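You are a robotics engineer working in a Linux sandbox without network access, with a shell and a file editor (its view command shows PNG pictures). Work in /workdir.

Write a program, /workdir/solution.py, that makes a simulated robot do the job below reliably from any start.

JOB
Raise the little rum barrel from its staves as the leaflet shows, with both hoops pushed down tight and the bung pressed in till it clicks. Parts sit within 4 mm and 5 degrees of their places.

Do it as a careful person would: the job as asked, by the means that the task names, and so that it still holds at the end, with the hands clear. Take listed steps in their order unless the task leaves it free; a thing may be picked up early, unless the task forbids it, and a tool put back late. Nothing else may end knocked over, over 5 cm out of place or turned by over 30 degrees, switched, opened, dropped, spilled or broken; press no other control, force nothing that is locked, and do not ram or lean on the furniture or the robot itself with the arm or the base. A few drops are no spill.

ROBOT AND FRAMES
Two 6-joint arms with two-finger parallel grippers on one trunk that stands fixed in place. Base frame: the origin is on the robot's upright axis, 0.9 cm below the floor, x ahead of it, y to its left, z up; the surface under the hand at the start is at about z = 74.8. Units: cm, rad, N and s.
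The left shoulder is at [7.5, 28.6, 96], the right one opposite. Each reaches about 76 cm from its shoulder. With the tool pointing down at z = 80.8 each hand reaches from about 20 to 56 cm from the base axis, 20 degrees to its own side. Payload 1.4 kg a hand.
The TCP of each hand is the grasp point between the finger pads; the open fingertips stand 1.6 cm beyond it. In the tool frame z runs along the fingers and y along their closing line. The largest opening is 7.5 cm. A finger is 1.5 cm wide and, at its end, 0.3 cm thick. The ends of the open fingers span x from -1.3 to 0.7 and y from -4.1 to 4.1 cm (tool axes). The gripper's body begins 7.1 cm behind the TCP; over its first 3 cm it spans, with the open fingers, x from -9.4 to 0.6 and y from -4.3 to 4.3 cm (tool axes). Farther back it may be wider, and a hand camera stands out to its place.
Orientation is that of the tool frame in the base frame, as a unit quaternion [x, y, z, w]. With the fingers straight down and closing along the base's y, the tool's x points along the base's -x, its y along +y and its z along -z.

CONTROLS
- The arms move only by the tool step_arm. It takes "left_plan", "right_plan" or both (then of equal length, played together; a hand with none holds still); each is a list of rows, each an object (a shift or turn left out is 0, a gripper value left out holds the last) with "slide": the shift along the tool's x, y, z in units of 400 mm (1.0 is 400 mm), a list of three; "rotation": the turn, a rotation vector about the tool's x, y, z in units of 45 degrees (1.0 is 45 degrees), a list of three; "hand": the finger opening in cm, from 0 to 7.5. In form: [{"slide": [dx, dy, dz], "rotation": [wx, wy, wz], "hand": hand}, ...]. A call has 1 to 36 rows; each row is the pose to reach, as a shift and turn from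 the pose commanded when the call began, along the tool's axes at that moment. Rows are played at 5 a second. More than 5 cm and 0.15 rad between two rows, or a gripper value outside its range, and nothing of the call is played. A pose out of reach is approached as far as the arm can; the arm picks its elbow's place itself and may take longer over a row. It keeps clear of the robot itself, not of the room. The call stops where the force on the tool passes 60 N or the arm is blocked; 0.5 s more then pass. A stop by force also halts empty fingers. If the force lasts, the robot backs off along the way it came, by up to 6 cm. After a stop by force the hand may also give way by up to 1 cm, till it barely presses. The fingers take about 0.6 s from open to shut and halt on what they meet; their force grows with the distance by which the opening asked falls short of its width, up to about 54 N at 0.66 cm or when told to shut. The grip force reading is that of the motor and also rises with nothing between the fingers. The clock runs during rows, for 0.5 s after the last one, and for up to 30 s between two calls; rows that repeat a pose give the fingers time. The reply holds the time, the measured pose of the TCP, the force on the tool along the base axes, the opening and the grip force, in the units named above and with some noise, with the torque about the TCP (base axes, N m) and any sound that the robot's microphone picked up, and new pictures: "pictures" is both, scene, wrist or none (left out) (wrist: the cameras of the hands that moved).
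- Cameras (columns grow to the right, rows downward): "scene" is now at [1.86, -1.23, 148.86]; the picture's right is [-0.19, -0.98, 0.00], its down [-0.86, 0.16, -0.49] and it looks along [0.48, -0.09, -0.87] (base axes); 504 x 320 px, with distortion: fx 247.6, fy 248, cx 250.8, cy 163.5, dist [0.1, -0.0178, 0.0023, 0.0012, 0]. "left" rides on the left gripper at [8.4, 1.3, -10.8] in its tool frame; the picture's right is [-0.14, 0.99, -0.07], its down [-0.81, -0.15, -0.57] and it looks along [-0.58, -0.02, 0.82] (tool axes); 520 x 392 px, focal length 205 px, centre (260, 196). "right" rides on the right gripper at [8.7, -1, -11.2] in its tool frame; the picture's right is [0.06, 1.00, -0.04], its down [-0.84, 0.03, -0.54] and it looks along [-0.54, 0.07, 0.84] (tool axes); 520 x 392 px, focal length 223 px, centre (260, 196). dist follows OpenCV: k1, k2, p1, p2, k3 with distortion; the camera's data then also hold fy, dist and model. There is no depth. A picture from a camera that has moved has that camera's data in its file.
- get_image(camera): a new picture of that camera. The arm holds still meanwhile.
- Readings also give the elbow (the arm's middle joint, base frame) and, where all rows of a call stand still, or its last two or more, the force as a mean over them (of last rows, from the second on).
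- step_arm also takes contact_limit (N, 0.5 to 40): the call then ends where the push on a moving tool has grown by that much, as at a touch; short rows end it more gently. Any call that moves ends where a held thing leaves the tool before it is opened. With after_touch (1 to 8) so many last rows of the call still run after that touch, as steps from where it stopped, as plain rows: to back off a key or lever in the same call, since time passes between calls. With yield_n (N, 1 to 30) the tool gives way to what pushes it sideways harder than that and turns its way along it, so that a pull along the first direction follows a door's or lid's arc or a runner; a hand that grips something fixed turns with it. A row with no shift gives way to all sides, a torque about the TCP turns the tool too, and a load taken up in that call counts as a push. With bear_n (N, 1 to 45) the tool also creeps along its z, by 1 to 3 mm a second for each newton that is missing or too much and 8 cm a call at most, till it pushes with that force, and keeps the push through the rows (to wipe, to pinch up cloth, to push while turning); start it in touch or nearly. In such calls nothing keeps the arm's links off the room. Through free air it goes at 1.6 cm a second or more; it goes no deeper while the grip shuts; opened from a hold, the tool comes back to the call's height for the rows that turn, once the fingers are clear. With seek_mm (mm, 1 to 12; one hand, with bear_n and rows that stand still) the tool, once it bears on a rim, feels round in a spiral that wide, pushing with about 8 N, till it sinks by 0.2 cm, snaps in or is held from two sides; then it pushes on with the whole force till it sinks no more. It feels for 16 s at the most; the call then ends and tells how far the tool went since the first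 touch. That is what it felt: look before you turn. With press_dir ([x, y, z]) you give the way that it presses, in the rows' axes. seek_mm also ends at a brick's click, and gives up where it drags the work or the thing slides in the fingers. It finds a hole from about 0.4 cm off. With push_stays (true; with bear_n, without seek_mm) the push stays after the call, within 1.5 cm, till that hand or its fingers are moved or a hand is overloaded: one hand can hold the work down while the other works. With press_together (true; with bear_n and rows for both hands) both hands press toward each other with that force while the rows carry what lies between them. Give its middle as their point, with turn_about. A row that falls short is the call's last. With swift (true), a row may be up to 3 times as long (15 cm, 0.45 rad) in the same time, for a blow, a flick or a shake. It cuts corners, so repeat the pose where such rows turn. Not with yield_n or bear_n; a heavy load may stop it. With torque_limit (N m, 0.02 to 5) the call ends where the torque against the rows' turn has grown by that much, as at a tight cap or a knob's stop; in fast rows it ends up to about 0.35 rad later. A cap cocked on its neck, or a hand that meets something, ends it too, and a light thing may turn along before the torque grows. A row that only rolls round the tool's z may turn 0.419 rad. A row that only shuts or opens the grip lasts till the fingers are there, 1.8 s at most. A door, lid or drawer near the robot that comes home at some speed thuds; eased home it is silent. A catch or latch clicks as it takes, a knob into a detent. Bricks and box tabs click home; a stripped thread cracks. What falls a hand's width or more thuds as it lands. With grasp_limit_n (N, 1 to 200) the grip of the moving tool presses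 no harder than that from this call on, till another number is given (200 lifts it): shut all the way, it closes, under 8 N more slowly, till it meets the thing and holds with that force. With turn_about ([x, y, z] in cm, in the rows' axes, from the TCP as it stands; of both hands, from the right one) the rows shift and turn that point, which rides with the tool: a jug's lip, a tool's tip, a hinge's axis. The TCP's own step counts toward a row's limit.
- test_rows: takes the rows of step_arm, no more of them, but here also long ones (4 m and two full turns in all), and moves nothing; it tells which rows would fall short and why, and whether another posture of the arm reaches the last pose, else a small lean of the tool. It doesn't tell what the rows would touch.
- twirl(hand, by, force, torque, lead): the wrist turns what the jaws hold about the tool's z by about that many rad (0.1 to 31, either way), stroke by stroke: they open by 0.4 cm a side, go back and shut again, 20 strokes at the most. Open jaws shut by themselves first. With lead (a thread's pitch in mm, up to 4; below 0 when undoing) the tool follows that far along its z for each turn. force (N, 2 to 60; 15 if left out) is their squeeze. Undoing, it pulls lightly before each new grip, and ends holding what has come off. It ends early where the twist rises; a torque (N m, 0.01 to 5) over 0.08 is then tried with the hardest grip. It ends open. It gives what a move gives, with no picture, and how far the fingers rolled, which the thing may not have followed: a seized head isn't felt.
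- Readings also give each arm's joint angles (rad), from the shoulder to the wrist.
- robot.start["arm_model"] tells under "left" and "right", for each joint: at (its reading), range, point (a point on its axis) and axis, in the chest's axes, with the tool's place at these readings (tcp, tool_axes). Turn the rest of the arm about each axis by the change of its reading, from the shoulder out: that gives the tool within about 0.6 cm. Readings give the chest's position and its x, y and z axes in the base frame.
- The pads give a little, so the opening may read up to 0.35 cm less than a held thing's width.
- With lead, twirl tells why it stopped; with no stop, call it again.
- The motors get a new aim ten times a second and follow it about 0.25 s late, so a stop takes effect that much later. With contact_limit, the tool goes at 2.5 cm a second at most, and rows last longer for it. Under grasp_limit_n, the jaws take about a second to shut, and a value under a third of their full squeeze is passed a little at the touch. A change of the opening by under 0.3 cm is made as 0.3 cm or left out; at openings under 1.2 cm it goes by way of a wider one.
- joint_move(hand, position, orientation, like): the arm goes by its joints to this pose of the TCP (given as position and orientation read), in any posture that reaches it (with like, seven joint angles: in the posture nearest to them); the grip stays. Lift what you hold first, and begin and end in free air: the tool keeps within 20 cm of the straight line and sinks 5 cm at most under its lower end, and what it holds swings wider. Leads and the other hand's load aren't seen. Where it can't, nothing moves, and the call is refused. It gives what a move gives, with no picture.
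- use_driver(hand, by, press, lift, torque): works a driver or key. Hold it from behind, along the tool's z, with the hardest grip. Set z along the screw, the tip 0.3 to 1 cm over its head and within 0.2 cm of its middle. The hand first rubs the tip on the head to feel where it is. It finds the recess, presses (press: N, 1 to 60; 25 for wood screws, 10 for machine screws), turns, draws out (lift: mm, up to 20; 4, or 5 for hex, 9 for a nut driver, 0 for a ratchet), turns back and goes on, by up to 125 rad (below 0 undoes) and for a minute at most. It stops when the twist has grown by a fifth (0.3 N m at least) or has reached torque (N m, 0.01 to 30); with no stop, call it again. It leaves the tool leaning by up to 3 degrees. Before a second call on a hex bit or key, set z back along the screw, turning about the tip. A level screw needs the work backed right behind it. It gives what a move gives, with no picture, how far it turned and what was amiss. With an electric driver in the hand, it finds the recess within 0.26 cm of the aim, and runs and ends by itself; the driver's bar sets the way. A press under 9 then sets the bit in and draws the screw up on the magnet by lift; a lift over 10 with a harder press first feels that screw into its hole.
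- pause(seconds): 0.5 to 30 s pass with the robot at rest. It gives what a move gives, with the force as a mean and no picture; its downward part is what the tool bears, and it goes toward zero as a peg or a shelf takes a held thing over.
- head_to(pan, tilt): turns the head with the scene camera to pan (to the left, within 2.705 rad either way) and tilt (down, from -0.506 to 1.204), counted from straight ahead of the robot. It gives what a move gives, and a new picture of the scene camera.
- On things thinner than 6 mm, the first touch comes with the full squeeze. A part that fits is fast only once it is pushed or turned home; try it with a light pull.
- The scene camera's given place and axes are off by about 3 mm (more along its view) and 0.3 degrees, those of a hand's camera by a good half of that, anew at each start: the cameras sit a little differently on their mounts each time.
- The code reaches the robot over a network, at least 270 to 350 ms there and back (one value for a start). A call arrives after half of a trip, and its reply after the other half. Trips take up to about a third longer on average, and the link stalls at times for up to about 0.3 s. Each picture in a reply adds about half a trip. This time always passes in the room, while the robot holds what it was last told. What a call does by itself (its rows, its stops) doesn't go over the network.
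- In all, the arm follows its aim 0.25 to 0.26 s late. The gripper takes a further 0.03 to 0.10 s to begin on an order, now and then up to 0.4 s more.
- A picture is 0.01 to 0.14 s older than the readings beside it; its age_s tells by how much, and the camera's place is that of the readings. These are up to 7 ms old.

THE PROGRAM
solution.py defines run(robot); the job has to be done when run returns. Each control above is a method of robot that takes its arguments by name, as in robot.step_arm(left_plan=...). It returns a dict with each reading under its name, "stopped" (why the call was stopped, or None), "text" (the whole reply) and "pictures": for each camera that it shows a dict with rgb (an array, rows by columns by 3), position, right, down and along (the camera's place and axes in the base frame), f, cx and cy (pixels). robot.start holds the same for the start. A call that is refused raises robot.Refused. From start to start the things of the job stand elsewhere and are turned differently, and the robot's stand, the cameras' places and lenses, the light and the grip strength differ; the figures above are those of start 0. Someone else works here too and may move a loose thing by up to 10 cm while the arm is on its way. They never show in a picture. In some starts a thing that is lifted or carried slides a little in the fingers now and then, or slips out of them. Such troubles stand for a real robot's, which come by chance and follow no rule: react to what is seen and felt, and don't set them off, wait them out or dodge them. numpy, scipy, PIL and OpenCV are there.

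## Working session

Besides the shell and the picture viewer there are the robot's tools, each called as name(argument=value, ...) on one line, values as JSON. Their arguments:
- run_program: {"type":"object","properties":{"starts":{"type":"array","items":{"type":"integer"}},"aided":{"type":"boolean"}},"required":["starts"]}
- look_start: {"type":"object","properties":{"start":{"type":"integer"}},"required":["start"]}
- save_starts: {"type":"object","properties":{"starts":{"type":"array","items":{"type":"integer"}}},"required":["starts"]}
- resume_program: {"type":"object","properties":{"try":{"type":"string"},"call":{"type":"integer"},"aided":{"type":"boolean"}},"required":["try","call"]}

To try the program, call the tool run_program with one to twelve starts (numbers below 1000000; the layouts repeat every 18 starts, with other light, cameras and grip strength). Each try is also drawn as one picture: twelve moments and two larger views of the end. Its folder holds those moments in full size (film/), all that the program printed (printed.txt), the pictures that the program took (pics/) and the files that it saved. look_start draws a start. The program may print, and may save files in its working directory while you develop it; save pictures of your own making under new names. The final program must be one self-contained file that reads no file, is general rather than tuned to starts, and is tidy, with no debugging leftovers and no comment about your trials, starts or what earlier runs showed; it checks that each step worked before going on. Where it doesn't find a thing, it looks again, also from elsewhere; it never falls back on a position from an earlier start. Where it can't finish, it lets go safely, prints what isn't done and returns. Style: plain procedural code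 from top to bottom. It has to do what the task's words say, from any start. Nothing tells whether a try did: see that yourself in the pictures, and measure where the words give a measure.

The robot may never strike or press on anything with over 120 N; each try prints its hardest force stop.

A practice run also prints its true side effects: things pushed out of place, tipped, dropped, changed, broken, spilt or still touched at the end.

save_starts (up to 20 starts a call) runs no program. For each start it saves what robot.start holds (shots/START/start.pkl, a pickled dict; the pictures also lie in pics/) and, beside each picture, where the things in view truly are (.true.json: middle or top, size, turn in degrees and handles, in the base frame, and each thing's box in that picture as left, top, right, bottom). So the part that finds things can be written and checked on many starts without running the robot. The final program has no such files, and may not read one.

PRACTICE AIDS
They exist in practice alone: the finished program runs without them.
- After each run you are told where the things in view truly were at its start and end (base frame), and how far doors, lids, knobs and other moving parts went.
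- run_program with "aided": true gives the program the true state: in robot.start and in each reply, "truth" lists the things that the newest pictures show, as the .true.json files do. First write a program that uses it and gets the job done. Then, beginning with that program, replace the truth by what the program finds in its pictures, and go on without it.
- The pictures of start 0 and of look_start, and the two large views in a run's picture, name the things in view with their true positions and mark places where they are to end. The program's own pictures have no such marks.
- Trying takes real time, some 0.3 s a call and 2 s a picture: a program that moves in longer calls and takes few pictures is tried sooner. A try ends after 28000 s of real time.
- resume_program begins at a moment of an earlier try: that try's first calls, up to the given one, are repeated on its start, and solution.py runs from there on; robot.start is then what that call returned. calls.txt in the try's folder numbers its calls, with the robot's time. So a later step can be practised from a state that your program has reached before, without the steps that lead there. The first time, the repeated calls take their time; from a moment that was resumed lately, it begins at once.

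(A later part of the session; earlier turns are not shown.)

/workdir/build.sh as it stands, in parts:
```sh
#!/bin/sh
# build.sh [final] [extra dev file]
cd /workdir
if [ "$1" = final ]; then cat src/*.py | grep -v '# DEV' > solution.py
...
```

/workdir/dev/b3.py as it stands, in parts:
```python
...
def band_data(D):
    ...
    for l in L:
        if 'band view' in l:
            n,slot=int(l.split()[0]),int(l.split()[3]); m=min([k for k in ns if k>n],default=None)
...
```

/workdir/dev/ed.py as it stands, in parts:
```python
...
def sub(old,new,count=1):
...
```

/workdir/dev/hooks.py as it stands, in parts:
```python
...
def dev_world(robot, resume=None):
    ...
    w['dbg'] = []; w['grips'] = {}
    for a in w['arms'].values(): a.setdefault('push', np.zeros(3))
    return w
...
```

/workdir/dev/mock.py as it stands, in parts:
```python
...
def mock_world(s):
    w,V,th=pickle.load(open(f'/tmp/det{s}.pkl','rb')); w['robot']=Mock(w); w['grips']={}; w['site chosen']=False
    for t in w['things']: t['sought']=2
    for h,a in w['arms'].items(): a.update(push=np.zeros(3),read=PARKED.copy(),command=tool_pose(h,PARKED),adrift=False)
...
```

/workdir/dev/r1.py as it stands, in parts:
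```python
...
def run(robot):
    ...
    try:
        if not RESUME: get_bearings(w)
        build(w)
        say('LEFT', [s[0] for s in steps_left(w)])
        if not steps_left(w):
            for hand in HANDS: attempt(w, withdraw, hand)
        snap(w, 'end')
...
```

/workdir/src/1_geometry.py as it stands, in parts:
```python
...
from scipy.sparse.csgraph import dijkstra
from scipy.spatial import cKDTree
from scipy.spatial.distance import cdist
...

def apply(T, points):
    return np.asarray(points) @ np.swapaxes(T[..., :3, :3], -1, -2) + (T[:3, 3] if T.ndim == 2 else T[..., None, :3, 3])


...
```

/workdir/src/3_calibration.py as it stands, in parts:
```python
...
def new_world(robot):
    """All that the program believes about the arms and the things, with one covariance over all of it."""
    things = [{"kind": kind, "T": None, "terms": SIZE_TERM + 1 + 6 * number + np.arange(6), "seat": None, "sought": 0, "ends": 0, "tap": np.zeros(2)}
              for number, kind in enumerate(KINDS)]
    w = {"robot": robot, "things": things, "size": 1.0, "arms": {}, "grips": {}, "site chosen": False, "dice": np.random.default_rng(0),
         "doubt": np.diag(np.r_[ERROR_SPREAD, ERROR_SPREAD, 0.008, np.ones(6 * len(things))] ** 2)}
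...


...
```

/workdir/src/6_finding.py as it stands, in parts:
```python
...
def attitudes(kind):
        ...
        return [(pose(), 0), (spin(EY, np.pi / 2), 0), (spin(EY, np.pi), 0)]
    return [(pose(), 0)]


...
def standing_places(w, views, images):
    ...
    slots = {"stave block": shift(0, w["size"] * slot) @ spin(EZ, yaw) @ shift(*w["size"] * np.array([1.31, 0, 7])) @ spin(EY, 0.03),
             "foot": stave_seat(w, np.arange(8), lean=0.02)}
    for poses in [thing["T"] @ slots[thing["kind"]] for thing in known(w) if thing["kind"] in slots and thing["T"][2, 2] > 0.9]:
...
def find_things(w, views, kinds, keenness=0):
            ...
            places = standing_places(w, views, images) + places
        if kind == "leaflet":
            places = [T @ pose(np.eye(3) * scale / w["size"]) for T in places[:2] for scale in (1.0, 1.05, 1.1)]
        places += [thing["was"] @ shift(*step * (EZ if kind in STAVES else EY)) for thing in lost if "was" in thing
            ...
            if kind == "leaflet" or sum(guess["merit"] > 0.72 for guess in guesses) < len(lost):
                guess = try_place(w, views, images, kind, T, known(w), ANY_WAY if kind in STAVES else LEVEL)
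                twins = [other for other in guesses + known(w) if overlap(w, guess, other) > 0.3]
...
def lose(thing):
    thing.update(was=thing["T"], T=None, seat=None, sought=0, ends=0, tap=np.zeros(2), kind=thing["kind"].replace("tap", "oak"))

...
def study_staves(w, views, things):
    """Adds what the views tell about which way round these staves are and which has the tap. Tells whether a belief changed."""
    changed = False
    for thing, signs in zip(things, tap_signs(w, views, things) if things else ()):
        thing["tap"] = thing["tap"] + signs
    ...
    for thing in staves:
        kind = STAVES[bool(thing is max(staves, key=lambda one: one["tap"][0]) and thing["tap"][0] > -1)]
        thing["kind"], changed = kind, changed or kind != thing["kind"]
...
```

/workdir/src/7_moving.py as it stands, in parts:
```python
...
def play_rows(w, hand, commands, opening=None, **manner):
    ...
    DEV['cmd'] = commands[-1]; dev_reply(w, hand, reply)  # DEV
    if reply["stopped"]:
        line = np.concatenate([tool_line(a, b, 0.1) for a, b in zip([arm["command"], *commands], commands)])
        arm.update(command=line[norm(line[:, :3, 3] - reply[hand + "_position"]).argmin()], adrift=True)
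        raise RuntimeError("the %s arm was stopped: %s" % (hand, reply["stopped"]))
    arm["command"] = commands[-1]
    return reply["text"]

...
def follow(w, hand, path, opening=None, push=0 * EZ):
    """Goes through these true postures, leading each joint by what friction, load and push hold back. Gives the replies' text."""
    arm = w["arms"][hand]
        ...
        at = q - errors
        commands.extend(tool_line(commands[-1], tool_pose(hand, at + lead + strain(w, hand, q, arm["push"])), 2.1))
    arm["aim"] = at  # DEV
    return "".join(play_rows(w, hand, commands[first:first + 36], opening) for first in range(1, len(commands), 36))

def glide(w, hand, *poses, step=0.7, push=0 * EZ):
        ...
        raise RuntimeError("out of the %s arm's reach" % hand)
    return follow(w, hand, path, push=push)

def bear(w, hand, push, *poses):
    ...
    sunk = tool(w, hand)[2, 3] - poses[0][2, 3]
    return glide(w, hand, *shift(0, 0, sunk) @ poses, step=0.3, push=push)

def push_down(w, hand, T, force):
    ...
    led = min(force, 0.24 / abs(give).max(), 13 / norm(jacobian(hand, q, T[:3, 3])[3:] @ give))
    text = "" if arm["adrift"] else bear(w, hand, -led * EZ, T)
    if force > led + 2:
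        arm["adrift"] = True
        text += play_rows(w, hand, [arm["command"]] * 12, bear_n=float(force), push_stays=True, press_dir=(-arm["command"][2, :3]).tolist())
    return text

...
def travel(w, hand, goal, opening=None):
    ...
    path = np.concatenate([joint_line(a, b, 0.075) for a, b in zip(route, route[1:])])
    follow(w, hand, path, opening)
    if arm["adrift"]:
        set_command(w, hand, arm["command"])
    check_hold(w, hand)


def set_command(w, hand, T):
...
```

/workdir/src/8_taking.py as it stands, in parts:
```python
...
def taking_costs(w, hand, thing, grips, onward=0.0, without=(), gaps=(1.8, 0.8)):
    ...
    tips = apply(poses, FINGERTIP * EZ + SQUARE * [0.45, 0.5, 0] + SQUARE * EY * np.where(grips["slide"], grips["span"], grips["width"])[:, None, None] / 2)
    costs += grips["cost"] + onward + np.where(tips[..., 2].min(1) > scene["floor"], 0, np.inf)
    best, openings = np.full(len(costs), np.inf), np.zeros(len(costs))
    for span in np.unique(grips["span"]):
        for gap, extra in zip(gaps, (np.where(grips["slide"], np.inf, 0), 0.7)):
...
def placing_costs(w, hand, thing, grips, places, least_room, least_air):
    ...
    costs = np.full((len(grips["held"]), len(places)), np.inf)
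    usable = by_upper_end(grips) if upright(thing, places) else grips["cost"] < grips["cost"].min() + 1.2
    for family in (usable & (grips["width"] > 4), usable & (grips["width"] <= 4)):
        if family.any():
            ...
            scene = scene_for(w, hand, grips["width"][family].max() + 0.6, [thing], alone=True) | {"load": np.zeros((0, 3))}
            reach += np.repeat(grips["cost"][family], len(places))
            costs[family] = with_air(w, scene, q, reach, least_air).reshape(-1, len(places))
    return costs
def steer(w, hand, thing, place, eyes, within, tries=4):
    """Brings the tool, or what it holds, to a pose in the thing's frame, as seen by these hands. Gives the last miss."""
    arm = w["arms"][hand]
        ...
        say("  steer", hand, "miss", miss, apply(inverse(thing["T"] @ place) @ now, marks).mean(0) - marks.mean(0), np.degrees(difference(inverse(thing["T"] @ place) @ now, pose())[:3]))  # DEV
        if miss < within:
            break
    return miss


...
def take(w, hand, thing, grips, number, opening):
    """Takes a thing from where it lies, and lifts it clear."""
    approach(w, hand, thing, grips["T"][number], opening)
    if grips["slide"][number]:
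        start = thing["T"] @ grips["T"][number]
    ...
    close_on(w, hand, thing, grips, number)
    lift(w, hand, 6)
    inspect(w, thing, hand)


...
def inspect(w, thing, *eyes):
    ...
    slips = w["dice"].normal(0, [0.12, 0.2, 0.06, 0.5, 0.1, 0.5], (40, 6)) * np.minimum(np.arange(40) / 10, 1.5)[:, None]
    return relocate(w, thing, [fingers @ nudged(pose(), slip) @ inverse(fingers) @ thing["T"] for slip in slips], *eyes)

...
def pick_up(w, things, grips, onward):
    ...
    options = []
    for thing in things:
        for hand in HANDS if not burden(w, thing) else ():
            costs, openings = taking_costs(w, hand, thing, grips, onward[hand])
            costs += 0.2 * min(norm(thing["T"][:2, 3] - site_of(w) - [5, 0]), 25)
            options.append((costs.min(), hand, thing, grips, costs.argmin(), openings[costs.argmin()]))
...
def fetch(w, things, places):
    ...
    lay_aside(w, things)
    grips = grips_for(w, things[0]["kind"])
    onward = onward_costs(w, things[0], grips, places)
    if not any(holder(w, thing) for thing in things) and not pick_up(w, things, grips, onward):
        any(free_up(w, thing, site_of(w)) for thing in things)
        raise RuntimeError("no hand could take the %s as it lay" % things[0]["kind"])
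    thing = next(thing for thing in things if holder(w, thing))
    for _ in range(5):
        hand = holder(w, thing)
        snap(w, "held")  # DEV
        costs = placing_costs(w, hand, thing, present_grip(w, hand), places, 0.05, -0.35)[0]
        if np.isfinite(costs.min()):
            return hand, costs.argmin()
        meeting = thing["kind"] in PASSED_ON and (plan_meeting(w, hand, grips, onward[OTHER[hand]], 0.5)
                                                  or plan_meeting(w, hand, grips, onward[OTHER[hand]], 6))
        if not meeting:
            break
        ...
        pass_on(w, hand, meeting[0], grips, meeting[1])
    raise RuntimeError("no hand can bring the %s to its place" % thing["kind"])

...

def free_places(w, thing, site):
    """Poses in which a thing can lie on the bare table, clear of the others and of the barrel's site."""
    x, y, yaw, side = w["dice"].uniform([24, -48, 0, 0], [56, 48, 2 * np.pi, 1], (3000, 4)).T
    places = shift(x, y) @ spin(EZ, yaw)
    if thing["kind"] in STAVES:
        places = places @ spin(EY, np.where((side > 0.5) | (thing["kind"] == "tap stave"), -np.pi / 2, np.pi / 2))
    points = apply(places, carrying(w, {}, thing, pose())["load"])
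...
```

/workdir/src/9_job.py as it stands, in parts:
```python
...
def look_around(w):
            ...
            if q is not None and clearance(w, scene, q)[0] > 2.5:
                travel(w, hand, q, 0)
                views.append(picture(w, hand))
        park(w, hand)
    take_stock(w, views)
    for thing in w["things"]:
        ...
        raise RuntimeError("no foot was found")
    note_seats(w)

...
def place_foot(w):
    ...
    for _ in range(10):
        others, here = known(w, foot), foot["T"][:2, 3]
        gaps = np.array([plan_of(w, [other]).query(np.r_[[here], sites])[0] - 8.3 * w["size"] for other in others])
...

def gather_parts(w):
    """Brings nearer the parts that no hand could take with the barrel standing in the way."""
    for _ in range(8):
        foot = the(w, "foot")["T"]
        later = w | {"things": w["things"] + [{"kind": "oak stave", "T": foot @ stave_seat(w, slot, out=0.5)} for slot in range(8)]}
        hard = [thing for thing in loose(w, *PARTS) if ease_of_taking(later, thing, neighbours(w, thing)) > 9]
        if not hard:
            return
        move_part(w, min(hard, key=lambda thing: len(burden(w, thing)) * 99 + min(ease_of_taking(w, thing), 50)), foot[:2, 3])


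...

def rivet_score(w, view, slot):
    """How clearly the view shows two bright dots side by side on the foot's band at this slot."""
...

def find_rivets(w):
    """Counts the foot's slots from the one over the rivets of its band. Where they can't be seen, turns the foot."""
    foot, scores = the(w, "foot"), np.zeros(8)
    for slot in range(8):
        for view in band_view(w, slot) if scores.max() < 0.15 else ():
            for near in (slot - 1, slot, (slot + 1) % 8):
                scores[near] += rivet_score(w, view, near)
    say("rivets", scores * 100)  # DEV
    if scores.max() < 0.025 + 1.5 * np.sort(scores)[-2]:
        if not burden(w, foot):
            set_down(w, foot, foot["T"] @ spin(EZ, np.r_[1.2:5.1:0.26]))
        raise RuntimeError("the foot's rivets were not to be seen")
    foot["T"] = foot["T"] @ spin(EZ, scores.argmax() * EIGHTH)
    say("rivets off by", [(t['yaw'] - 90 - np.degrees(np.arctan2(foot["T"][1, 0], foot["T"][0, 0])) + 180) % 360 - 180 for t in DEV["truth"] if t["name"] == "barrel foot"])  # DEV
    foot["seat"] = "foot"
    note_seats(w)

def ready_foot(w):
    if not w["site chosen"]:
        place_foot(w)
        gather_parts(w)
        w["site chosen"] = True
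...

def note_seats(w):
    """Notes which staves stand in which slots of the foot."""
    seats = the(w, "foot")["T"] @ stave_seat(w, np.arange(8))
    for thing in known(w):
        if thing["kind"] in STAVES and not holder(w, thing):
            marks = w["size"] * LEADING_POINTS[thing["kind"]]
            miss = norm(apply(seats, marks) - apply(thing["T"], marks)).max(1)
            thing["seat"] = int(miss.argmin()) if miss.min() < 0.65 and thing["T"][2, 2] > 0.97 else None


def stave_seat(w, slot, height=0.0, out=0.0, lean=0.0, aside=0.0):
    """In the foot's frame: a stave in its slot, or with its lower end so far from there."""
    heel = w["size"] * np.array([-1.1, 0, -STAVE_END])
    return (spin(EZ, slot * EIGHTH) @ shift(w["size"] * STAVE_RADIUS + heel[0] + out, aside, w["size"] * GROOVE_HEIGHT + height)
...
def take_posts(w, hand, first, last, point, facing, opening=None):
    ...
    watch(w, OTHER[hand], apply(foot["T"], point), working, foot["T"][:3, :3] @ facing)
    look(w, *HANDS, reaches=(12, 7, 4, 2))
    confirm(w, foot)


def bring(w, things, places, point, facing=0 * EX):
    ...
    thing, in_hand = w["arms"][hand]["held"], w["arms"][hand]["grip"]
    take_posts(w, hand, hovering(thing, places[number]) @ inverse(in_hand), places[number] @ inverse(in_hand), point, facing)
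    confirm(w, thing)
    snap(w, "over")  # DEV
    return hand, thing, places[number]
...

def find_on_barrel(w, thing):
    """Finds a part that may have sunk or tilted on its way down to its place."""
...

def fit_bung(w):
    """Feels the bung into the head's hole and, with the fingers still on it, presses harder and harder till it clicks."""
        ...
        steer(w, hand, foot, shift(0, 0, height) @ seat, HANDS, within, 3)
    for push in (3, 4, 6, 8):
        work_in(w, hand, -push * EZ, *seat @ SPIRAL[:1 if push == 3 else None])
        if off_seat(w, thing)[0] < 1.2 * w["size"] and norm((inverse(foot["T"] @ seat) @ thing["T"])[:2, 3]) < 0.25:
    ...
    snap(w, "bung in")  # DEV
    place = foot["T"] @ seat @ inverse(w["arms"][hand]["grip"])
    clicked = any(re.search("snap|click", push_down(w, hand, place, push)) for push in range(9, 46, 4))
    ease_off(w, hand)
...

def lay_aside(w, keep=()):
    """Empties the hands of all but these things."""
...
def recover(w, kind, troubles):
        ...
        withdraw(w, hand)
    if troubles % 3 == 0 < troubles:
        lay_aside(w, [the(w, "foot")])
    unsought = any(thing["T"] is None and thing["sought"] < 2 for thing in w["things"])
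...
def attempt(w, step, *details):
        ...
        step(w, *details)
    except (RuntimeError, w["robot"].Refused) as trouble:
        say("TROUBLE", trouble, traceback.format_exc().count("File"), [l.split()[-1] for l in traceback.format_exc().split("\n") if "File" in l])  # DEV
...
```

```bash
cd /workdir && cp -r src src_bak037 && python3 - <<'E'
exec(open('/workdir/dev/ed.py').read())
# --- stops and resync
sub('''    if reply["stopped"]:
        line = np.concatenate([tool_line(a, b, 0.1) for a, b in zip([arm["command"], *commands], commands)])
        arm.update(command=line[norm(line[:, :3, 3] - reply[hand + "_position"]).argmin()], adrift=True)
        raise RuntimeError("the %s arm was stopped: %s" % (hand, reply["stopped"]))
    arm["command"] = commands[-1]
    return reply["text"]''','''    short = "out of reach" in reply["text"]
    arm.update(command=commands[-1], adrift=arm["adrift"] or short)
    if reply["stopped"] or short and not arm["push"].any():
        arm.update(command=read_pose(reply, hand), adrift=True, push=0 * EZ)
        set_command(w, hand, arm["command"])
        check_hold(w, hand)
        raise RuntimeError("the %s arm was stopped: %s" % (hand, reply["stopped"] or "out of reach"))
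    return reply["text"]''')
sub('''        commands.extend(tool_line(commands[-1], tool_pose(hand, at + lead + strain(w, hand, q, arm["push"])), 2.1))''',
'''        motors = np.clip(at + lead + strain(w, hand, q, arm["push"]), JOINT_LOW - 0.02, JOINT_HIGH + 0.02)
        commands.extend(tool_line(commands[-1], tool_pose(hand, motors), 2.1))''')
sub('''    follow(w, hand, path, opening)
    if arm["adrift"]:
        set_command(w, hand, arm["command"])
    check_hold(w, hand)''','''    follow(w, hand, path, opening)
    if abs(arm["read"] - joints_for(hand, arm["command"])).max() > 0.12:
        ease_off(w, hand)
        raise RuntimeError("the %s arm was held up on its way" % hand)
    set_command(w, hand, arm["command"])
    check_hold(w, hand)''')
# --- steer gives up on large misses
sub('''as seen by these hands. Gives the last miss."""''','''as seen by these hands."""''')
sub('''        if miss < within:
            break
    return miss''','''        if miss < within:
            break
    if miss > within + 0.6:
        raise RuntimeError("the %s hand stayed %.1f cm off its aim" % (hand, miss))''')
# --- taboo
sub('''    costs += grips["cost"] + onward + np.where(tips[..., 2].min(1) > scene["floor"], 0, np.inf)
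''','''    costs += grips["cost"] + onward + np.where(tips[..., 2].min(1) > scene["floor"], 0, np.inf)
    costs += sum(6 / (1 + (norm(apply(poses, 3 * SQUARE) - apply(T, 3 * SQUARE)).max(1) / 2.5) ** 2) for T in thing["missed"])
''')
sub('''    approach(w, hand, thing, grips["T"][number], opening)
    if grips''','''    thing["missed"].append(thing["T"] @ grips["T"][number])
    approach(w, hand, thing, grips["T"][number], opening)
    if grips''')
sub('''    lift(w, hand, 6)
    inspect(w, thing, hand)''','''    lift(w, hand, 6)
    thing["missed"].clear()
    inspect(w, thing, hand)''')
sub('''        for hand in HANDS if not burden(w, thing) else ():''','''        for hand in HANDS if not burden(w, thing) and len(thing["missed"]) < 2 else ():''')
sub('''        any(free_up(w, thing, site_of(w)) for thing in things)
''','''        for thing in things:
            del thing["missed"][:-1]
        any(free_up(w, thing, site_of(w)) for thing in things)
''')
sub('''"seat": None, "sought": 0, "ends": 0, "tap": np.zeros(2)}
              for''','''"seat": None, "sought": 0,
               "missed": [], "ends": 0, "tap": np.zeros(2)} for''')
sub('''sought=0, ends=0, tap=np.zeros(2), kind''','''sought=0, missed=[], ends=0, tap=np.zeros(2), kind''')
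# --- studying held staves
sub('''    return relocate(w, thing, [fingers @ nudged(pose(), slip) @ inverse(fingers) @ thing["T"] for slip in slips], *eyes)''',
'''    views = relocate(w, thing, [fingers @ nudged(pose(), slip) @ inverse(fingers) @ thing["T"] for slip in slips], *eyes)
    study_staves(w, views, [thing])''')
sub('''    changed = False
    for thing, signs''','''    changed, things = False, [thing for thing in things if thing["kind"] in STAVES]
    for thing, signs''')
sub('''and thing["tap"][0] > -1)]''','''and (thing["tap"][0] > -1 or len(staves) == 8))]''')
sub('''    thing = next(thing for thing in things if holder(w, thing))
    for _ in range(5):
        hand = holder(w, thing)
''','''    thing = next(thing for thing in things if holder(w, thing))
    for _ in range(6):
        if thing["kind"] != kind:
            raise RuntimeError("the stave in hand is no %s" % kind)
        hand = holder(w, thing)
''')
sub('''    grips = grips_for(w, things[0]["kind"])
''','''    kind = things[0]["kind"]
    grips = grips_for(w, kind)
''')
sub('''as it lay" % things[0]["kind"])''','''as it lay" % kind)''')
sub('''to its place" % thing["kind"])''','''to its place" % kind)''')
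sub('''    look(w, *HANDS, reaches=(12, 7, 4, 2))
    confirm(w, foot)
''','''    views = look(w, *HANDS, reaches=(12, 7, 4, 2))
    confirm(w, foot)
    return views
''')
sub('''    take_posts(w, hand, hovering(thing, places[number]) @ inverse(in_hand), places[number] @ inverse(in_hand), point, facing)
    confirm(w, thing)
''','''    views = take_posts(w, hand, hovering(thing, places[number]) @ inverse(in_hand), places[number] @ inverse(in_hand), point, facing)
    if thing["support"] < 0.7:
        views = relocate(w, thing, slipped(w, thing), *HANDS)
    confirm(w, thing)
    if study_staves(w, views, [thing]):
        raise RuntimeError("the stave in hand is the wrong one or the wrong way round")
''')
fn('inspect','''def slipped(w, thing):
    """Poses that a held thing may have got to by sliding or turning in the fingers."""
    fingers = tool(w, holder(w, thing))
    slips = w["dice"].normal(0, [0.12, 0.2, 0.06, 0.5, 0.1, 0.5], (40, 6)) * np.minimum(np.arange(40) / 10, 1.5)[:, None]
    return [fingers @ nudged(pose(), slip) @ inverse(fingers) @ thing["T"] for slip in slips]


def inspect(w, thing, *eyes):
    """Finds how a held thing sits in the hand."""
    study_staves(w, relocate(w, thing, slipped(w, thing), *eyes), [thing])''')
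# --- all grips may serve to set a round part down
sub('''    usable = by_upper_end(grips) if upright(thing, places) else grips["cost"] < grips["cost"].min() + 1.2
''','''    usable = by_upper_end(grips) if upright(thing, places) else grips["cost"] < grips["cost"].min() + (1.2 if thing["kind"] in PASSED_ON else 9)
''')
sub('''            reach += np.repeat(grips["cost"][family], len(places))
            costs[family] = with_air(w, scene, q, reach, least_air).reshape(-1, len(places))''','''            reach = reach.reshape(-1, len(places)) + grips["cost"][family, None]
            reach[reach.argsort().argsort() > 400 / family.sum()] = np.inf
            costs[family] = with_air(w, scene, q, reach.ravel(), least_air, 3000).reshape(reach.shape)''')
# --- parts on the barrel, lying bung
sub('''        if kind == "leaflet":
            places = [T @ pose(''','''        if kind in SEAT_HEIGHTS and the(w, "foot")["T"] is not None and "was" in lost[0]:
            poses = on_the_way_down(w, kind, 5 if kind == "wide hoop" else 1.6, lost[0]["was"])
            places += list(poses[np.argsort(-colour_scores(w, views, images, kind, poses, probes(w, kind, None, 160)))[:4]])
        if kind == "leaflet":
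            places = [T @ pose(''')
sub('''ANY_WAY if kind in STAVES else LEVEL)''','''LEVEL if T[2, 2] > 0.9 and T[2, 3] < w["table"] + 5 or kind not in PARTS else ANY_WAY)''')
sub('''    return [(pose(), 0)]
''','''    return [(pose(), 0)] + [(spin(EY, tilt), 0) for tilt in (1.11, np.pi / 2) if kind == "bung"]
''')
fn('find_on_barrel','''def on_the_way_down(w, kind, height, T):
    """Poses, level or tilted and turned as this one, of a part between its place on the barrel and this height above it."""
    foot = the(w, "foot")["T"]
    rise, bearing = grid(np.linspace(0, height, 5), np.arange(0, 6.2, 1.05))
    tilt, (x, y) = np.minimum(rise, height - rise) / 6, (inverse(foot) @ T)[:2, 0]
    return (foot @ seat_of(w, kind, rise, bearing) @ spin(EY, tilt) @ spin(EZ, np.arctan2(y, x) - bearing))[5:-5]


def find_on_barrel(w, thing):
    """Finds a part that may have sunk or tilted on its way down to its place."""
    relocate(w, thing, [thing["T"], *on_the_way_down(w, thing["kind"], off_seat(w, thing)[0], thing["T"])], *HANDS)
    confirm(w, thing)''')
sub('''"foot": stave_seat(w, np.arange(8), lean=0.02)}''','''"foot": stave_seat(w, np.arange(0, 8, 0.5 if the(w, "foot")["seat"] is None else 1), lean=0.02)}''')
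fn('note_seats','''def note_seats(w):
    """Notes which staves stand in which slots of the foot. A foot that was lost takes its turn from the tap stave in it."""
    foot = the(w, "foot")
    for thing in sorted(known(w), key=lambda thing: thing["kind"] != "tap stave"):
        if upright(thing, thing["T"]) and not holder(w, thing):
            marks = w["size"] * LEADING_POINTS[thing["kind"]]
            leading = thing["kind"] == "tap stave" and foot["seat"] is None
            x, y = (inverse(foot["T"]) @ thing["T"])[:2, 3]
            seats = foot["T"] @ stave_seat(w, np.array([np.arctan2(y, x) / EIGHTH]) if leading else np.arange(8))
            miss = norm(apply(seats, marks) - apply(thing["T"], marks)).max(1)
            thing["seat"] = int(miss.argmin()) if miss.min() < 0.65 and thing["T"][2, 2] > 0.97 else None
            if leading and thing["seat"] == 0:
                foot.update(T=foot["T"] @ spin(EZ, np.arctan2(y, x)), seat="foot")''')
sub('''    travel(w, hand, q, 0)
    return look(w, hand, reaches=(12, 7, 4, 2))''','''    travel(w, hand, q, 0)
    views = look(w, hand, reaches=(12, 7, 4, 2))
    confirm(w, the(w, "foot"))
    return views''')
sub('''        gather_parts(w)
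        w["site chosen"] = True''','''        w["site chosen"] = attempt(w, gather_parts) or w["dice"].random() < 0.4''') if 0 else 0
E
awk '$1>=100' runs/037_start34*/log.txt | grep -E "band view|rivets|set down|site|stock" | cut -c1-110 | tr '\n' ';' | sed 's/band view/bv/g' | cut -c1-2600; cat dev/b3.py | cut -c1-220
```

```text
121 stock foot:82 leaf:0 stav:98 stav:93 head:97 oak :92 oak :92 oak :87 tap :54 oak :92 oak :87 oak :79 oak :;121 bv 0 -1.47 left;124 bv 1 -1.74 left;126 bv 2 -1.79 left;129 bv 3 -1.87 left;131 bv 4 -0.64 left;133 bv 5 -0.90 right;138 bv 6 -1.33 right;140 bv 7 -0.79 right;142 rivets [0.24 0.   0.06 0.   0.   0.   1.14 2.83];142 TROUBLE the foot's rivets were not to be seen 3 ['attempt', 'ready_foot', 'find_rivets'];157 stock foot:81 leaf:0 stav:98 stav:89 head:96 oak :90 oak :89 oak :87 tap :76 oak :90 oak :85 oak :86 oak :;157 bv 0 -1.62 left;160 bv 1 -1.65 left;162 bv 2 -1.74 left;165 bv 3 -1.87 left;167 bv 4 -0.68 left;169 bv 5 2.01 left;169 bv 6 -1.28 right;174 bv 7 -0.71 right;176 rivets [0.   0.   0.   0.46 0.   0.   0.   1.23];176 TROUBLE the foot's rivets were not to be seen 3 ['attempt', 'ready_foot', 'find_rivets'];195 set down tap stave [29.32 44.35 75.83];209 bv 0 -1.62 left;212 bv 1 -1.70 left;214 bv 2 -1.76 left;217 bv 3 -1.85 left;219 bv 4 -1.40 right;223 bv 5 -1.90 right;225 bv 6 -1.89 right;227 bv 7 -1.31 right;230 rivets [0.   0.   1.32 0.   0.   0.11 0.   0.93];242 set down foot [36.59 -2.37 74.17];254 TROUBLE the foot's rivets were not to be seen 3 ['attempt', 'ready_foot', 'find_rivets'];280 stock foot:78 leaf:0 stav:98 stav:87 head:94 oak :93 oak :91 oak :82 tap :95 oak :89 oak :80 oak :84 oak :;280 bv 0 -1.63 left;283 bv 1 -1.88 left;285 bv 2 -1.35 left;287 bv 3 -1.72 right;292 bv 4 -2.00 right;294 bv 5 -1.70 right;296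 bv 6 -1.60 right;298 bv 7 -1.70 left;303 rivets [0. 0. 0. 0. 0. 0. 0. 0.];314 set down foot [36.57 -2.6  74.18];329 TROUBLE the foot's rivets were not to be seen 3 ['attempt', 'ready_foot', 'find_rivets'];
__name__='x'; exec(open('/workdir/dev/lk.py').read())
def band_data(D):
    L=open(D+'/log.txt').read().split('\n'); out=[]
    ns=sorted(int(f.split('/')[-1][:-4]) for f in glob.glob(D+'/looks/*.pkl'))
    for l in L:
        if 'band view' in l:
            n,slot=int(l.split()[0]),int(l.split()[3]); m=min([k for k in ns if k>n],default=None)
            if m is None or float(l.split()[4])>.5: continue
            w,V=load_look(D,m); th=pickle.load(open(D+'/looks/%d.pkl'%m,'rb'))['truth']; F=the(w,'foot')['T']
            y=[t['yaw'] for t in th if t['name']=='barrel foot']
            true=int(round((np.radians(y[0]-90)-np.arctan2(F[1,0],F[0,0]))/EIGHTH))%8 if y else -1
            out.append((w,V[0],slot,true))
    return out
if len(sys.argv)>1 and sys.argv[1]=='show':
  ims=[]
  for D in sorted(glob.glob('/workdir/runs/034*')):
    for w,v,slot,true in band_data(D):
        F=the(w,'foot')['T']@spin(EZ,slot*EIGHTH)
        a,z=np.meshgrid(np.arange(-.4,.4,.005),np.arange(4.9,2.1,-.03)); r=np.interp(z,[2.15,4.92],[5.72,6.29])
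        P=apply(inverse(v['T'])@F,w['size']*np.stack([r*np.cos(a),r*np.sin(a),z],-1).reshape(-1,3))
        im=sample(v['rgb'],pixels(v,P)).reshape(a.shape+(3,))[...,::-1].astype(float)
        im=np.ascontiguousarray(np.clip((im/np.median(im))**1.5*120,0,255).astype(np.uint8))
        if slot==true: im[:4]=(0,0,255)
        ims.append(im)
  sheet(ims,8)
```

```bash
cd /workdir && ./build.sh dev/r1.py && sed -i "s#'/workdir/runs/034\*'#'/workdir/runs/'+sys.argv[2]+'*'#; s/np.arange(-.4,.4,.005),np.arange(4.9,2.1,-.03)/np.arange(-.5,.5,.006),np.arange(4.9,2.1,-.036)/" dev/b3.py && python3 dev/b3.py show 037_start34
```

```text
(no output)
```

View /workdir/pics/m.png

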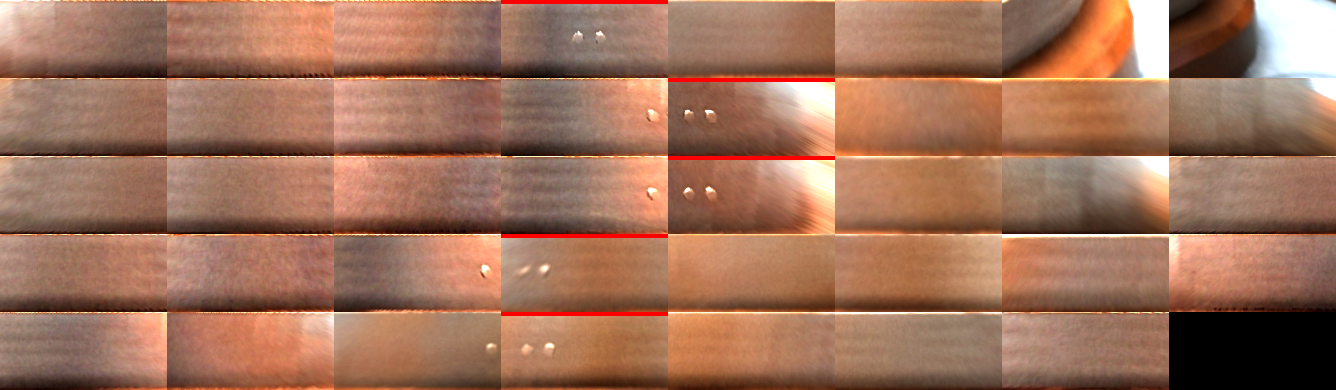

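```bash
cd /workdir && python3 - <<'E'
exec(open('/workdir/dev/ed.py').read())
fn('rivet_score','''def rivet_scores(w, view):
    """For each half degree round the foot: how clearly the view shows two bright dots side by side on its band."""
    bearing, z = np.meshgrid(np.radians(np.arange(0, 360, 0.5)), np.arange(3.1, 4.3, 0.05))
    radius, foot = np.interp(z, [GROOVE_HEIGHT, BAND_HEIGHT], [5.72, 6.29]), the(w, "foot")["T"]
    points = w["size"] * np.stack([radius * np.cos(bearing), radius * np.sin(bearing), z], -1)
    ahead = apply(inverse(view["T"]) @ foot @ spin(EZ, -yaw_of(foot)), points)
    spots = pixels(view, ahead)
    depth, _ = first_hits(view, faces_in_view(w, view, known(w)), spots[::7].reshape(-1, 2))
    seen = (depth.reshape(4, -1) > ahead[::7, :, 2] - 0.4).all(0) & sample(view["clear"], spots).all(0)
    band = gaussian_filter(tones(sample(view["smooth"], spots))[..., 0], 1.5, mode=("nearest", "wrap"))
    around = [np.roll(band, np.round(7 * way[:2]).astype(int), (0, 1)) for way in spin(EZ, np.arange(8) * EIGHTH)[:, 0]]
    dots = (band - np.sort(around, 0)[-3])[7:-7]
    pairs = np.minimum(np.roll(dots, 7, 1), np.roll(dots, -8, 1)).max(0) * minimum_filter1d(seen, 45, mode="wrap")
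    return np.clip(pairs - 0.02, 0, 0.2)''')
fn('find_rivets','''def find_rivets(w):
    """Counts the foot's slots from the one over the rivets of its band. Where they can't be seen, turns the foot."""
    foot, scores = the(w, "foot"), np.zeros(720)
    for slot in range(8):
        for view in band_view(w, slot) if scores.max() < 0.14 else ():
            scores += gaussian_filter(rivet_scores(w, view), 2, mode="wrap")
    say("rivets", scores.max() * 100, 100 * np.roll(scores, 30 - scores.argmax())[60:].max())  # DEV
    if scores.max() < 0.015 + 2 * np.roll(scores, 30 - scores.argmax())[60:].max():
        if not burden(w, foot):
            set_down(w, foot, foot["T"] @ spin(EZ, np.r_[1.2:5.1:0.26]))
        raise RuntimeError("the foot's rivets were not to be seen")
    foot["T"] = foot["T"] @ spin(EZ, np.radians(scores.argmax() / 2) - yaw_of(foot["T"]))
    say("rivets off by", [(t['yaw'] - 90 - np.degrees(yaw_of(foot["T"])) + 180) % 360 - 180 for t in DEV["truth"] if t["name"] == "barrel foot"])  # DEV
    foot["seat"] = "foot"
    note_seats(w)''')
sub('''    tilt, (x, y) = np.minimum(rise, height - rise) / 6, (inverse(foot) @ T)[:2, 0]
    return (foot @ seat_of(w, kind, rise, bearing) @ spin(EY, tilt) @ spin(EZ, np.arctan2(y, x) - bearing))[5:-5]''',
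'''    tilt = np.minimum(rise, height - rise) / 6
    return (foot @ seat_of(w, kind, rise, bearing) @ spin(EY, tilt) @ spin(EZ, yaw_of(inverse(foot) @ T) - bearing))[5:-5]''')
sub('''def apply(''','''def yaw_of(T):
    return np.arctan2(T[1, 0], T[0, 0])


def apply(''')
sub('''from scipy.spatial import cKDTree''','''from scipy.ndimage import gaussian_filter, minimum_filter1d
from scipy.spatial import cKDTree''')
E
head -22 src/1_geometry.py | grep import; ./build.sh dev/r1.py; cat > dev/b5.py <<'E'
import sys; sys.argv=['x']; exec(open('/workdir/dev/b3.py').read())
for D in sorted(glob.glob('/workdir/runs/03[47]*')):
    sc=None; out=[]
    for w,v,slot,true in band_data(D)+[(None,None,0,0)]:
        if slot==0:
            if sc is not None: out.append('%.0f/%.1f n%d off %.1f'%(100*sc.max(),100*np.roll(sc,30-sc.argmax())[60:].max(),n,(y-90-sc.argmax()/2+180)%360-180))
            sc=np.zeros(720); n=0
        if w and the(w,'foot')['support']>.5:
            if sc.max()<.14: sc+=gaussian_filter(rivet_scores(w,v),2,mode='wrap'); n+=1; y=([t['yaw'] for t in w['truth'] if t['name']=='barrel foot']+[0])[0]
    print(D[-11:],out)
E
python3 dev/b5.py
```

```text
import os
import re
import cv2
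import numpy as np
from scipy.sparse.csgraph import dijkstra
from scipy.ndimage import gaussian_filter, minimum_filter1d
from scipy.spatial import cKDTree
from scipy.spatial.distance import cdist
from scipy.spatial.transform import Rotation
034_start18 ['15/0.0 n6 off -0.5']
034_start20 ['24/1.2 n6 off 0.0']
034_start31 ['1/0.2 n8 off 96.5']
034_start32 ['4/0.0 n8 off 1.5']
037_start18 ['7/0.2 n8 off 0.0']
037_start21 ['13/2.2 n7 off -0.5']
037_start22 ['24/1.0 n5 off 0.0']
037_start23 ['15/0.0 n4 off 0.0']
037_start32 []
037_start34 ['15/1.2 n5 off 0.5', '28/1.1 n5 off 0.0', '16/1.2 n4 off 0.0', '17/1.3 n4 off 0.5', '15/0.0 n4 off 0.0']
```

```bash
cd /workdir && python3 - <<'E'
exec(open('/workdir/dev/ed.py').read())
fn('gather_parts','''def gather_parts(w):
    """Brings nearer the parts that no hand could take with the barrel standing in the way."""
    while w["gathered"] < 6:
        foot = the(w, "foot")["T"]
        later = w | {"things": w["things"] + [{"kind": "oak stave", "T": foot @ stave_seat(w, slot, out=0.5)} for slot in range(8)]}
        hard = [thing for thing in loose(w, *PARTS) if not holder(w, thing) and ease_of_taking(later, thing, neighbours(w, thing)) > 9]
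        if not hard:
            return
        w["gathered"] += 1
        move_part(w, min(hard, key=lambda thing: len(burden(w, thing)) * 99 + min(ease_of_taking(w, thing), 50)), foot[:2, 3])''')
fn('ready_foot','''def ready_foot(w):
    place_foot(w)
    gather_parts(w)
    find_rivets(w)''')
sub('"site chosen": False','"gathered": 0, "clicked": False')
sub('''        others, here = known(w, foot), foot["T"][:2, 3]''','''        others, here = [other for other in known(w, foot) if not holder(w, other)], foot["T"][:2, 3]''')
fn('fit_bung','''def insert_bung(w):
    """Feels the bung into the head's hole and, with the fingers still on it, presses harder and harder till it clicks."""
    foot, thing = the(w, "foot"), the(w, "bung")
    hand, _, seat = bring(w, [thing], seat_of(w, "bung", 1.0, np.arange(0, 6.2, 0.26)), BARREL_TOP * EZ)
    for height, within in ((1.4, 0.2), (0.6, 0.08), (0.2, 0.2)):
        seat[:2, 3] = apply(inverse(foot["T"]) @ the(w, "head")["T"], 2.2 * EZ)[:2]
        steer(w, hand, foot, shift(0, 0, height) @ seat, HANDS, within, 3)
    for push in (3, 4, 6, 8):
        work_in(w, hand, -push * EZ, *seat @ SPIRAL[:1 if push == 3 else None])
        if off_seat(w, thing)[0] < 1.2 * w["size"] and norm((inverse(foot["T"] @ seat) @ thing["T"])[:2, 3]) < 0.25:
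            break
    else:
        raise RuntimeError("the bung did not find its hole")
    snap(w, "bung in")  # DEV
    place, w["clicked"] = foot["T"] @ seat @ inverse(w["arms"][hand]["grip"]), False
    for push in range(9, 46, 4):
        if not w["clicked"]:
            push_down(w, hand, place, push)
    ease_off(w, hand)
    let_go(w, hand)
    find_on_barrel(w, thing)


def fit_bung(w):
    thing, pressed = the(w, "bung"), []
    if holder(w, thing) or max(off_seat(w, thing) * np.array([0.8, 2, 5])) > 1:
        insert_bung(w)
    while off_seat(w, thing)[0] > (0.45 if w["clicked"] else 0.15):
        if len(pressed) == 2:
            raise RuntimeError("the bung did not click home")
        press(w, thing, 48, pressed)
    thing["seat"] = "bung"''')
sub('''    short = "out of reach" in reply["text"]
''','''    w["clicked"] |= bool(re.search("snap|click", reply["text"]))
    short = "out of reach" in reply["text"]
''')
sub('''reply["stopped"] or "out of reach"))
    return reply["text"]''','''reply["stopped"] or "out of reach"))''')
sub(''' hold back. Gives the replies' text."""''',''' hold back."""''')
sub('''    return "".join(play_rows(w, hand, commands[first:first + 36], opening) for first in range(1, len(commands), 36))''',
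'''    for first in range(1, len(commands), 36):
        play_rows(w, hand, commands[first:first + 36], opening)''')
sub('''    return follow(w, hand, path, push=push)''','''    follow(w, hand, path, push=push)''')
sub('''    return glide(w, hand, *shift(0, 0, sunk)''','''    glide(w, hand, *shift(0, 0, sunk)''')
sub('''    text = "" if arm["adrift"] else bear(w, hand, -led * EZ, T)
    if force > led + 2:
        arm["adrift"] = True
        text += play_rows(w, hand, [arm["command"]] * 12, bear_n=float(force), push_stays=True, press_dir=(-arm["command"][2, :3]).tolist())
    return text''','''    if not arm["adrift"] or not arm["push"].any():
        bear(w, hand, -led * EZ, T)
    if force > led + 2 or arm["adrift"]:
        arm["adrift"] = True
        play_rows(w, hand, [arm["command"]] * 12, bear_n=min(float(force), 45.0), push_stays=True, press_dir=(-arm["command"][2, :3]).tolist())''')
sub('''    place, w["clicked"] = foot["T"] @ seat @ inverse(w["arms"][hand]["grip"]), False
''','''    place = foot["T"] @ seat @ inverse(w["arms"][hand]["grip"])
''')
sub('''    for push in (3, 4, 6, 8):
''','''    w["clicked"] = False
    for push in (3, 4, 6, 8):
''')
# fallback for letting go
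sub('''def free_places(w, thing, site):
    """Poses in which a thing can lie on the bare table, clear of the others and of the barrel's site."""''','''def free_places(w, thing, site, turn=None):
    """Poses in which a thing can lie, or touch if turned so, on the bare table, clear of the others and of the barrel's site."""''')
sub('''    if thing["kind"] in STAVES:
        places = places @ spin(EY, np.where''','''    if turn is not None:
        places = places @ pose(turn)
    elif thing["kind"] in STAVES:
        places = places @ spin(EY, np.where''')
fn('lay_aside','''def lay_aside(w, keep=(), anyhow=False):
    """Empties the hands of all but these things; anyhow, as they hang in the fingers."""
    for arm in w["arms"].values():
        if arm["held"] and not any(arm["held"] is thing for thing in keep):
            turn = (spin(EY, np.pi - 0.5) @ arm["grip"])[:3, :3] if anyhow else None
            set_down(w, arm["held"], free_places(w, arm["held"], site_of(w), turn))''')
sub('''    if troubles % 3 == 0 < troubles:
        lay_aside(w, [the(w, "foot")])''','''    if troubles % 3 == 0 < troubles:
        lay_aside(w, [the(w, "foot")], troubles > 3)''')
sub('''    except (RuntimeError, w["robot"].Refused) as trouble:''','''    except Exception as trouble:
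        say(traceback.format_exc()) if not isinstance(trouble, RuntimeError) else 0  # DEV''')
sub('''    get_bearings(w)
    build(w)
    any(attempt(w, lay_aside) for _ in range(3))
    for hand in HANDS:
        attempt(w, withdraw, hand)''','''    if any(attempt(w, get_bearings) for _ in range(3)):
        build(w)
        any(attempt(w, lay_aside, (), number > 0) for number in range(4))
        for hand in HANDS * 2:
            attempt(w, withdraw, hand)''')
E
cat >> dev/mock.py <<'E'
def study_staves(*a): return False
def push_down(w,hand,T,f): w['clicked']=True
E
sed -i "s/w\['site chosen'\]=False/w['gathered']=0; w['clicked']=False/; s/for t in w\['things'\]: t\['sought'\]=2/for t in w['things']: t['sought']=2; t['missed']=[]/" dev/mock.py
sed -i "s/    for a in w\['arms'\].values(): a.setdefault('push', np.zeros(3))/    w.setdefault('gathered', 0); w.setdefault('clicked', False)\n    for t in w['things']: t.setdefault('missed', []); t.setdefault('ends', 0); t.setdefault('tap', np.array([5.0 * (t['kind'] == 'tap stave'), 0]))\n    if not resume: pickle.dump((robot.start, robot.start.get('truth')), open('start.pkl', 'wb'))/" dev/hooks.py
./build.sh dev/r1.py; cat > /tmp/pm.py <<'E'
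exec(open('/workdir/dev/mock.py').read())
w=pickle.load(open('/workdir/runs/037_start23/snap195.pkl','rb')); w['grips']={}
for t in w['things']: t['missed']=[]
thing=w['arms']['right']['held']; grips=grips_for(w,'oak stave'); places=the(w,'foot')['T']@stave_seat(w,1)[None]
on=onward_costs(w,thing,grips,places); own=inverse(w['arms']['right']['grip'])
costs=np.where(grips['firm'],on['left'],np.inf); base=costs.copy(); costs[grips['firm']]+=passing_costs(w,grips,own[None])['right'][:,0]
for k in np.argsort(costs)[:8]: print(base[k],costs[k],grips['T'][k][:3,3],grips['T'][k][:3,2],grips['T'][k][:3,0])
print(own, grips['firm'].sum())
for v in (0.5,.5,6,6,6):
    t=time.time(); print(plan_meeting(w,'right',grips,on['left'],v),time.time()-t)
E
python3 /tmp/pm.py
```

```text
0 placing [0.78  inf]
0.7794532707992214 2.533315719415249 [-1.09 -0.56  6.93] [ 0.18  0.5  -0.85] [ 0.1  -0.87 -0.49]
0.7923573564777281 2.8446200362117895 [-1.07 -0.6   6.86] [ 0.17  0.6  -0.78] [ 0.12 -0.8  -0.58]
4.033969617776757 5.7157993114625265 [-1.13  0.32  7.14] [ 0.21 -0.04 -0.98] [ 0.01  1.   -0.04]
4.053762688629513 5.7401834986089515 [-1.11 -0.45  7.05] [ 0.2   0.28 -0.94] [ 0.06 -0.96 -0.27]
4.066146589212304 5.742614555439835 [-1.12  0.39  7.1 ] [ 0.21 -0.16 -0.97] [ 0.03  0.99 -0.16]
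4.045586905770188 5.755106285326367 [-1.1  -0.51  6.99] [ 0.19  0.39 -0.9 ] [ 0.08 -0.92 -0.38]
4.060985501437074 5.757503598449117 [-1.12 -0.39  7.1 ] [ 0.21  0.16 -0.97] [ 0.03 -0.99 -0.16]
4.0750818097518735 5.757721189308052 [-1.11  0.45  7.05] [ 0.2  -0.28 -0.94] [ 0.06  0.96 -0.27]
[[-0.12 -0.99  0.01 -0.35]
 [-0.09  0.02  1.   -0.33]
 [-0.99  0.12 -0.1  -3.93]
 [ 0.    0.    0.    1.  ]] 130
None 0.747105598449707
(array([ 0.67,  0.37,  1.9 , -0.57,  1.27, -0.9 ]), np.int64(4178)) 0.4453151226043701
(array([ 0.62,  0.31,  1.95, -0.41,  1.24, -0.84]), np.int64(4178)) 0.6964378356933594
(array([ 0.72,  0.39,  2.06, -0.93,  1.35, -0.95]), np.int64(4178)) 0.5887606143951416
(array([ 0.61,  0.02,  2.31, -0.21,  2.44, -0.84]), np.int64(4178)) 0.6210010051727295
```

```bash
cd /workdir && python3 - <<'E'
exec(open('/workdir/dev/ed.py').read())
sub('''        meeting = thing["kind"] in PASSED_ON and (plan_meeting(w, hand, grips, onward[OTHER[hand]], 0.5)
                                                  or plan_meeting(w, hand, grips, onward[OTHER[hand]], 6))
''','''        meetings = (plan_meeting(w, hand, grips, onward[OTHER[hand]], variety) for variety in (0.5, 0.5, 3, 6, 6))
        meeting = kind in PASSED_ON and next(filter(None, meetings), None)
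''')
E
./build.sh dev/r1.py; cat dev/m1.py; cat dev/all.sh; ls /tmp/det*.pkl | wc -l; (timeout 500 python3 dev/m1.py q 8 22 3 > /tmp/ma.txt 2>&1 &  timeout 500 python3 dev/m1.py q 23 34 11 > /tmp/mb.txt 2>&1; wait); cut -c1-200 /tmp/ma.txt /tmp/mb.txt | tail -30
```

```text
exec(open('/workdir/dev/mock.py').read())
VERB=sys.argv[1]=='v'; _s2=say; OUT=[]
def say(*a):
    if a[0] in('shove','set down'): OUT.append(a[0][:3]+':'+a[1][:4]+('%d,%d'%tuple(a[2][:2])))
    if a[0]=='pass': OUT.append('p')
    if a[0]=='TROUBLE': OUT.append('[%s %s]'%(a[1],'/'.join(a[3][2:])))
    if a[0]=='SNAP' and a[1].startswith('step'): OUT.append('|'+(a[1][-1] if 'stave' in a[1] else a[1][5:9]))
    _s2(*a)
_p=print
def print(*a,**k):
    if a[0]!='Trouble:': _p(*a,**k)
for s in map(int,sys.argv[2:]):
    w,th=mock_world(s); t=time.time(); OUT.clear()
    MOST_TROUBLES=3; build(w); OUT.append([x[0] for x in steps_left(w)][:1])
    print(s,'%.0fs'%(time.time()-t),w['robot'].calls,*OUT,flush=True)
cd /workdir; python3 $1 $2 0 1 2 3 4 5 6 7 8 > /tmp/a.txt 2>&1 & python3 $1 $2 9 10 11 12 13 14 15 16 17 >/tmp/b.txt 2>&1; wait; cat /tmp/a.txt /tmp/b.txt
26
8 72s 360 |foot set:foot48,4 sho:oak 67,4 sho:oak 67,4 sho:oak 67,4 sho:oak 67,4 sho:oak 67,4 sho:oak 67,4 |1 p p |2 p |3 p |4 p |5 p p |6 p p |7 p p |8 [no hand could take the oak stave as it lay bri
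22 50s 522 |foot p set:oak 43,-34 |1 p p |2 p |3 p |4 p |5 p p |6 p p |7 p p |8 p p |wide |head |smal |bung []
3 56s 502 |foot p set:oak 48,37 |1 p p |2 p |3 p |4 p |5 p p |6 p p |7 p |8 p p |wide |head |smal |bung []
23 48s 525 |foot |1 p p |2 p |3 p |4 p p p |5 p p p |6 p |7 p |8 sho:oak 56,-6 [no hand could take the oak stave as it lay bring/fetch] |8 p p p |wide |head |smal |bung []
34 54s 442 |foot p set:oak 39,-34 |1 p |2 p p |3 |4 |5 p |6 p p |7 |8 p |wide |head |smal |bung []
11 62s 565 |foot p set:oak 47,43 p set:oak 49,21 |1 p p |2 p |3 p |4 p |5 p p p |6 p p |7 p p |8 p p p |wide |head |smal |bung []
```

```bash
cd /workdir && cat > dev/plan.py <<'E'
# plan view of a belief
def plan_pic(w,sc=5):
    im=np.full((75*sc,150*sc,3),255,np.uint8)
    x,y=np.meshgrid(np.arange(90,15,-1/sc),np.arange(75,-75,-1/sc),indexing='ij'); im[inside_table(w,np.stack([x,y],-1))>0]=(235,215,200)
    P=[(p,t['kind']) for t in known(w) for p in skin(w,t)]
    for p,k in sorted(P,key=lambda a:a[0][2]):
        h=np.clip((p[2]-w['table'])/8,0,1); c={'oak stave':(0,110,200),'tap stave':(0,0,255),'foot':(90,90,90),'leaflet':(200,0,200),'head':(0,200,200),'bung':(0,0,0)}.get(k,(0,160,0) if 'block' in k else (200,60,0))
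        cv2.circle(im,(int((75-p[1])*sc),int((90-p[0])*sc)),1,tuple(int(v*(1-.6*h)) for v in c),-1)
    return im
E
cat > /tmp/p8.py <<'E'
exec(open('/workdir/dev/mock.py').read()); exec(open('/workdir/dev/plan.py').read())
w,th=mock_world(8); ims=[plan_pic(w)]; place_foot(w); w['gathered']=4; gather_parts(w); ims.append(plan_pic(w)); sheet(ims,2)
print([(t['kind'][:4],t['T'][:2,3].round().tolist(),round(float(ease_of_taking(w,t)),1),round(float(ease_of_taking(w,t,neighbours(w,t))),1)) for t in loose(w,*PARTS)])
E
python3 /tmp/p8.py
```

```text
0 site [48.  4.] []
0 placing [0.28 0.3 ]
0 take foot [48.31 11.53 74.74] left costs [1.9 2.1] grip [-0.46  5.97  4.63] [ 0.28 -0.19 -0.94] 2.10
0 set down foot [48.    4.   74.59]
0 site [48.    4.01] []
0 shove oak stave [67.62  4.03 75.05] to [67.62  4.03 75.05] left 16.25
0 shove oak stave [67.62  4.03 75.05] to [67.62  4.03 75.05] left 15.41
[('head', [34.0, 3.0], 1.5, 1.5), ('oak ', [32.0, 17.0], 1.6, 1.6), ('oak ', [69.0, 15.0], 4.0, 4.0), ('oak ', [36.0, 32.0], 2.2, 1.5), ('oak ', [68.0, 4.0], inf, inf), ('tap ', [61.0, 29.0], 1.1, 1.1), ('oak ', [35.0, -9.0], 1.4, 1.4), ('oak ', [55.0, -16.0], 1.5, 1.5), ('oak ', [34.0, 38.0], 1.5, 1.5), ('wide', [46.0, 49.0], 0.9, 0.9), ('smal', [72.0, -26.0], 3.1, 3.1), ('bung', [70.0, -6.0], 8.3, 8.3)]
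```

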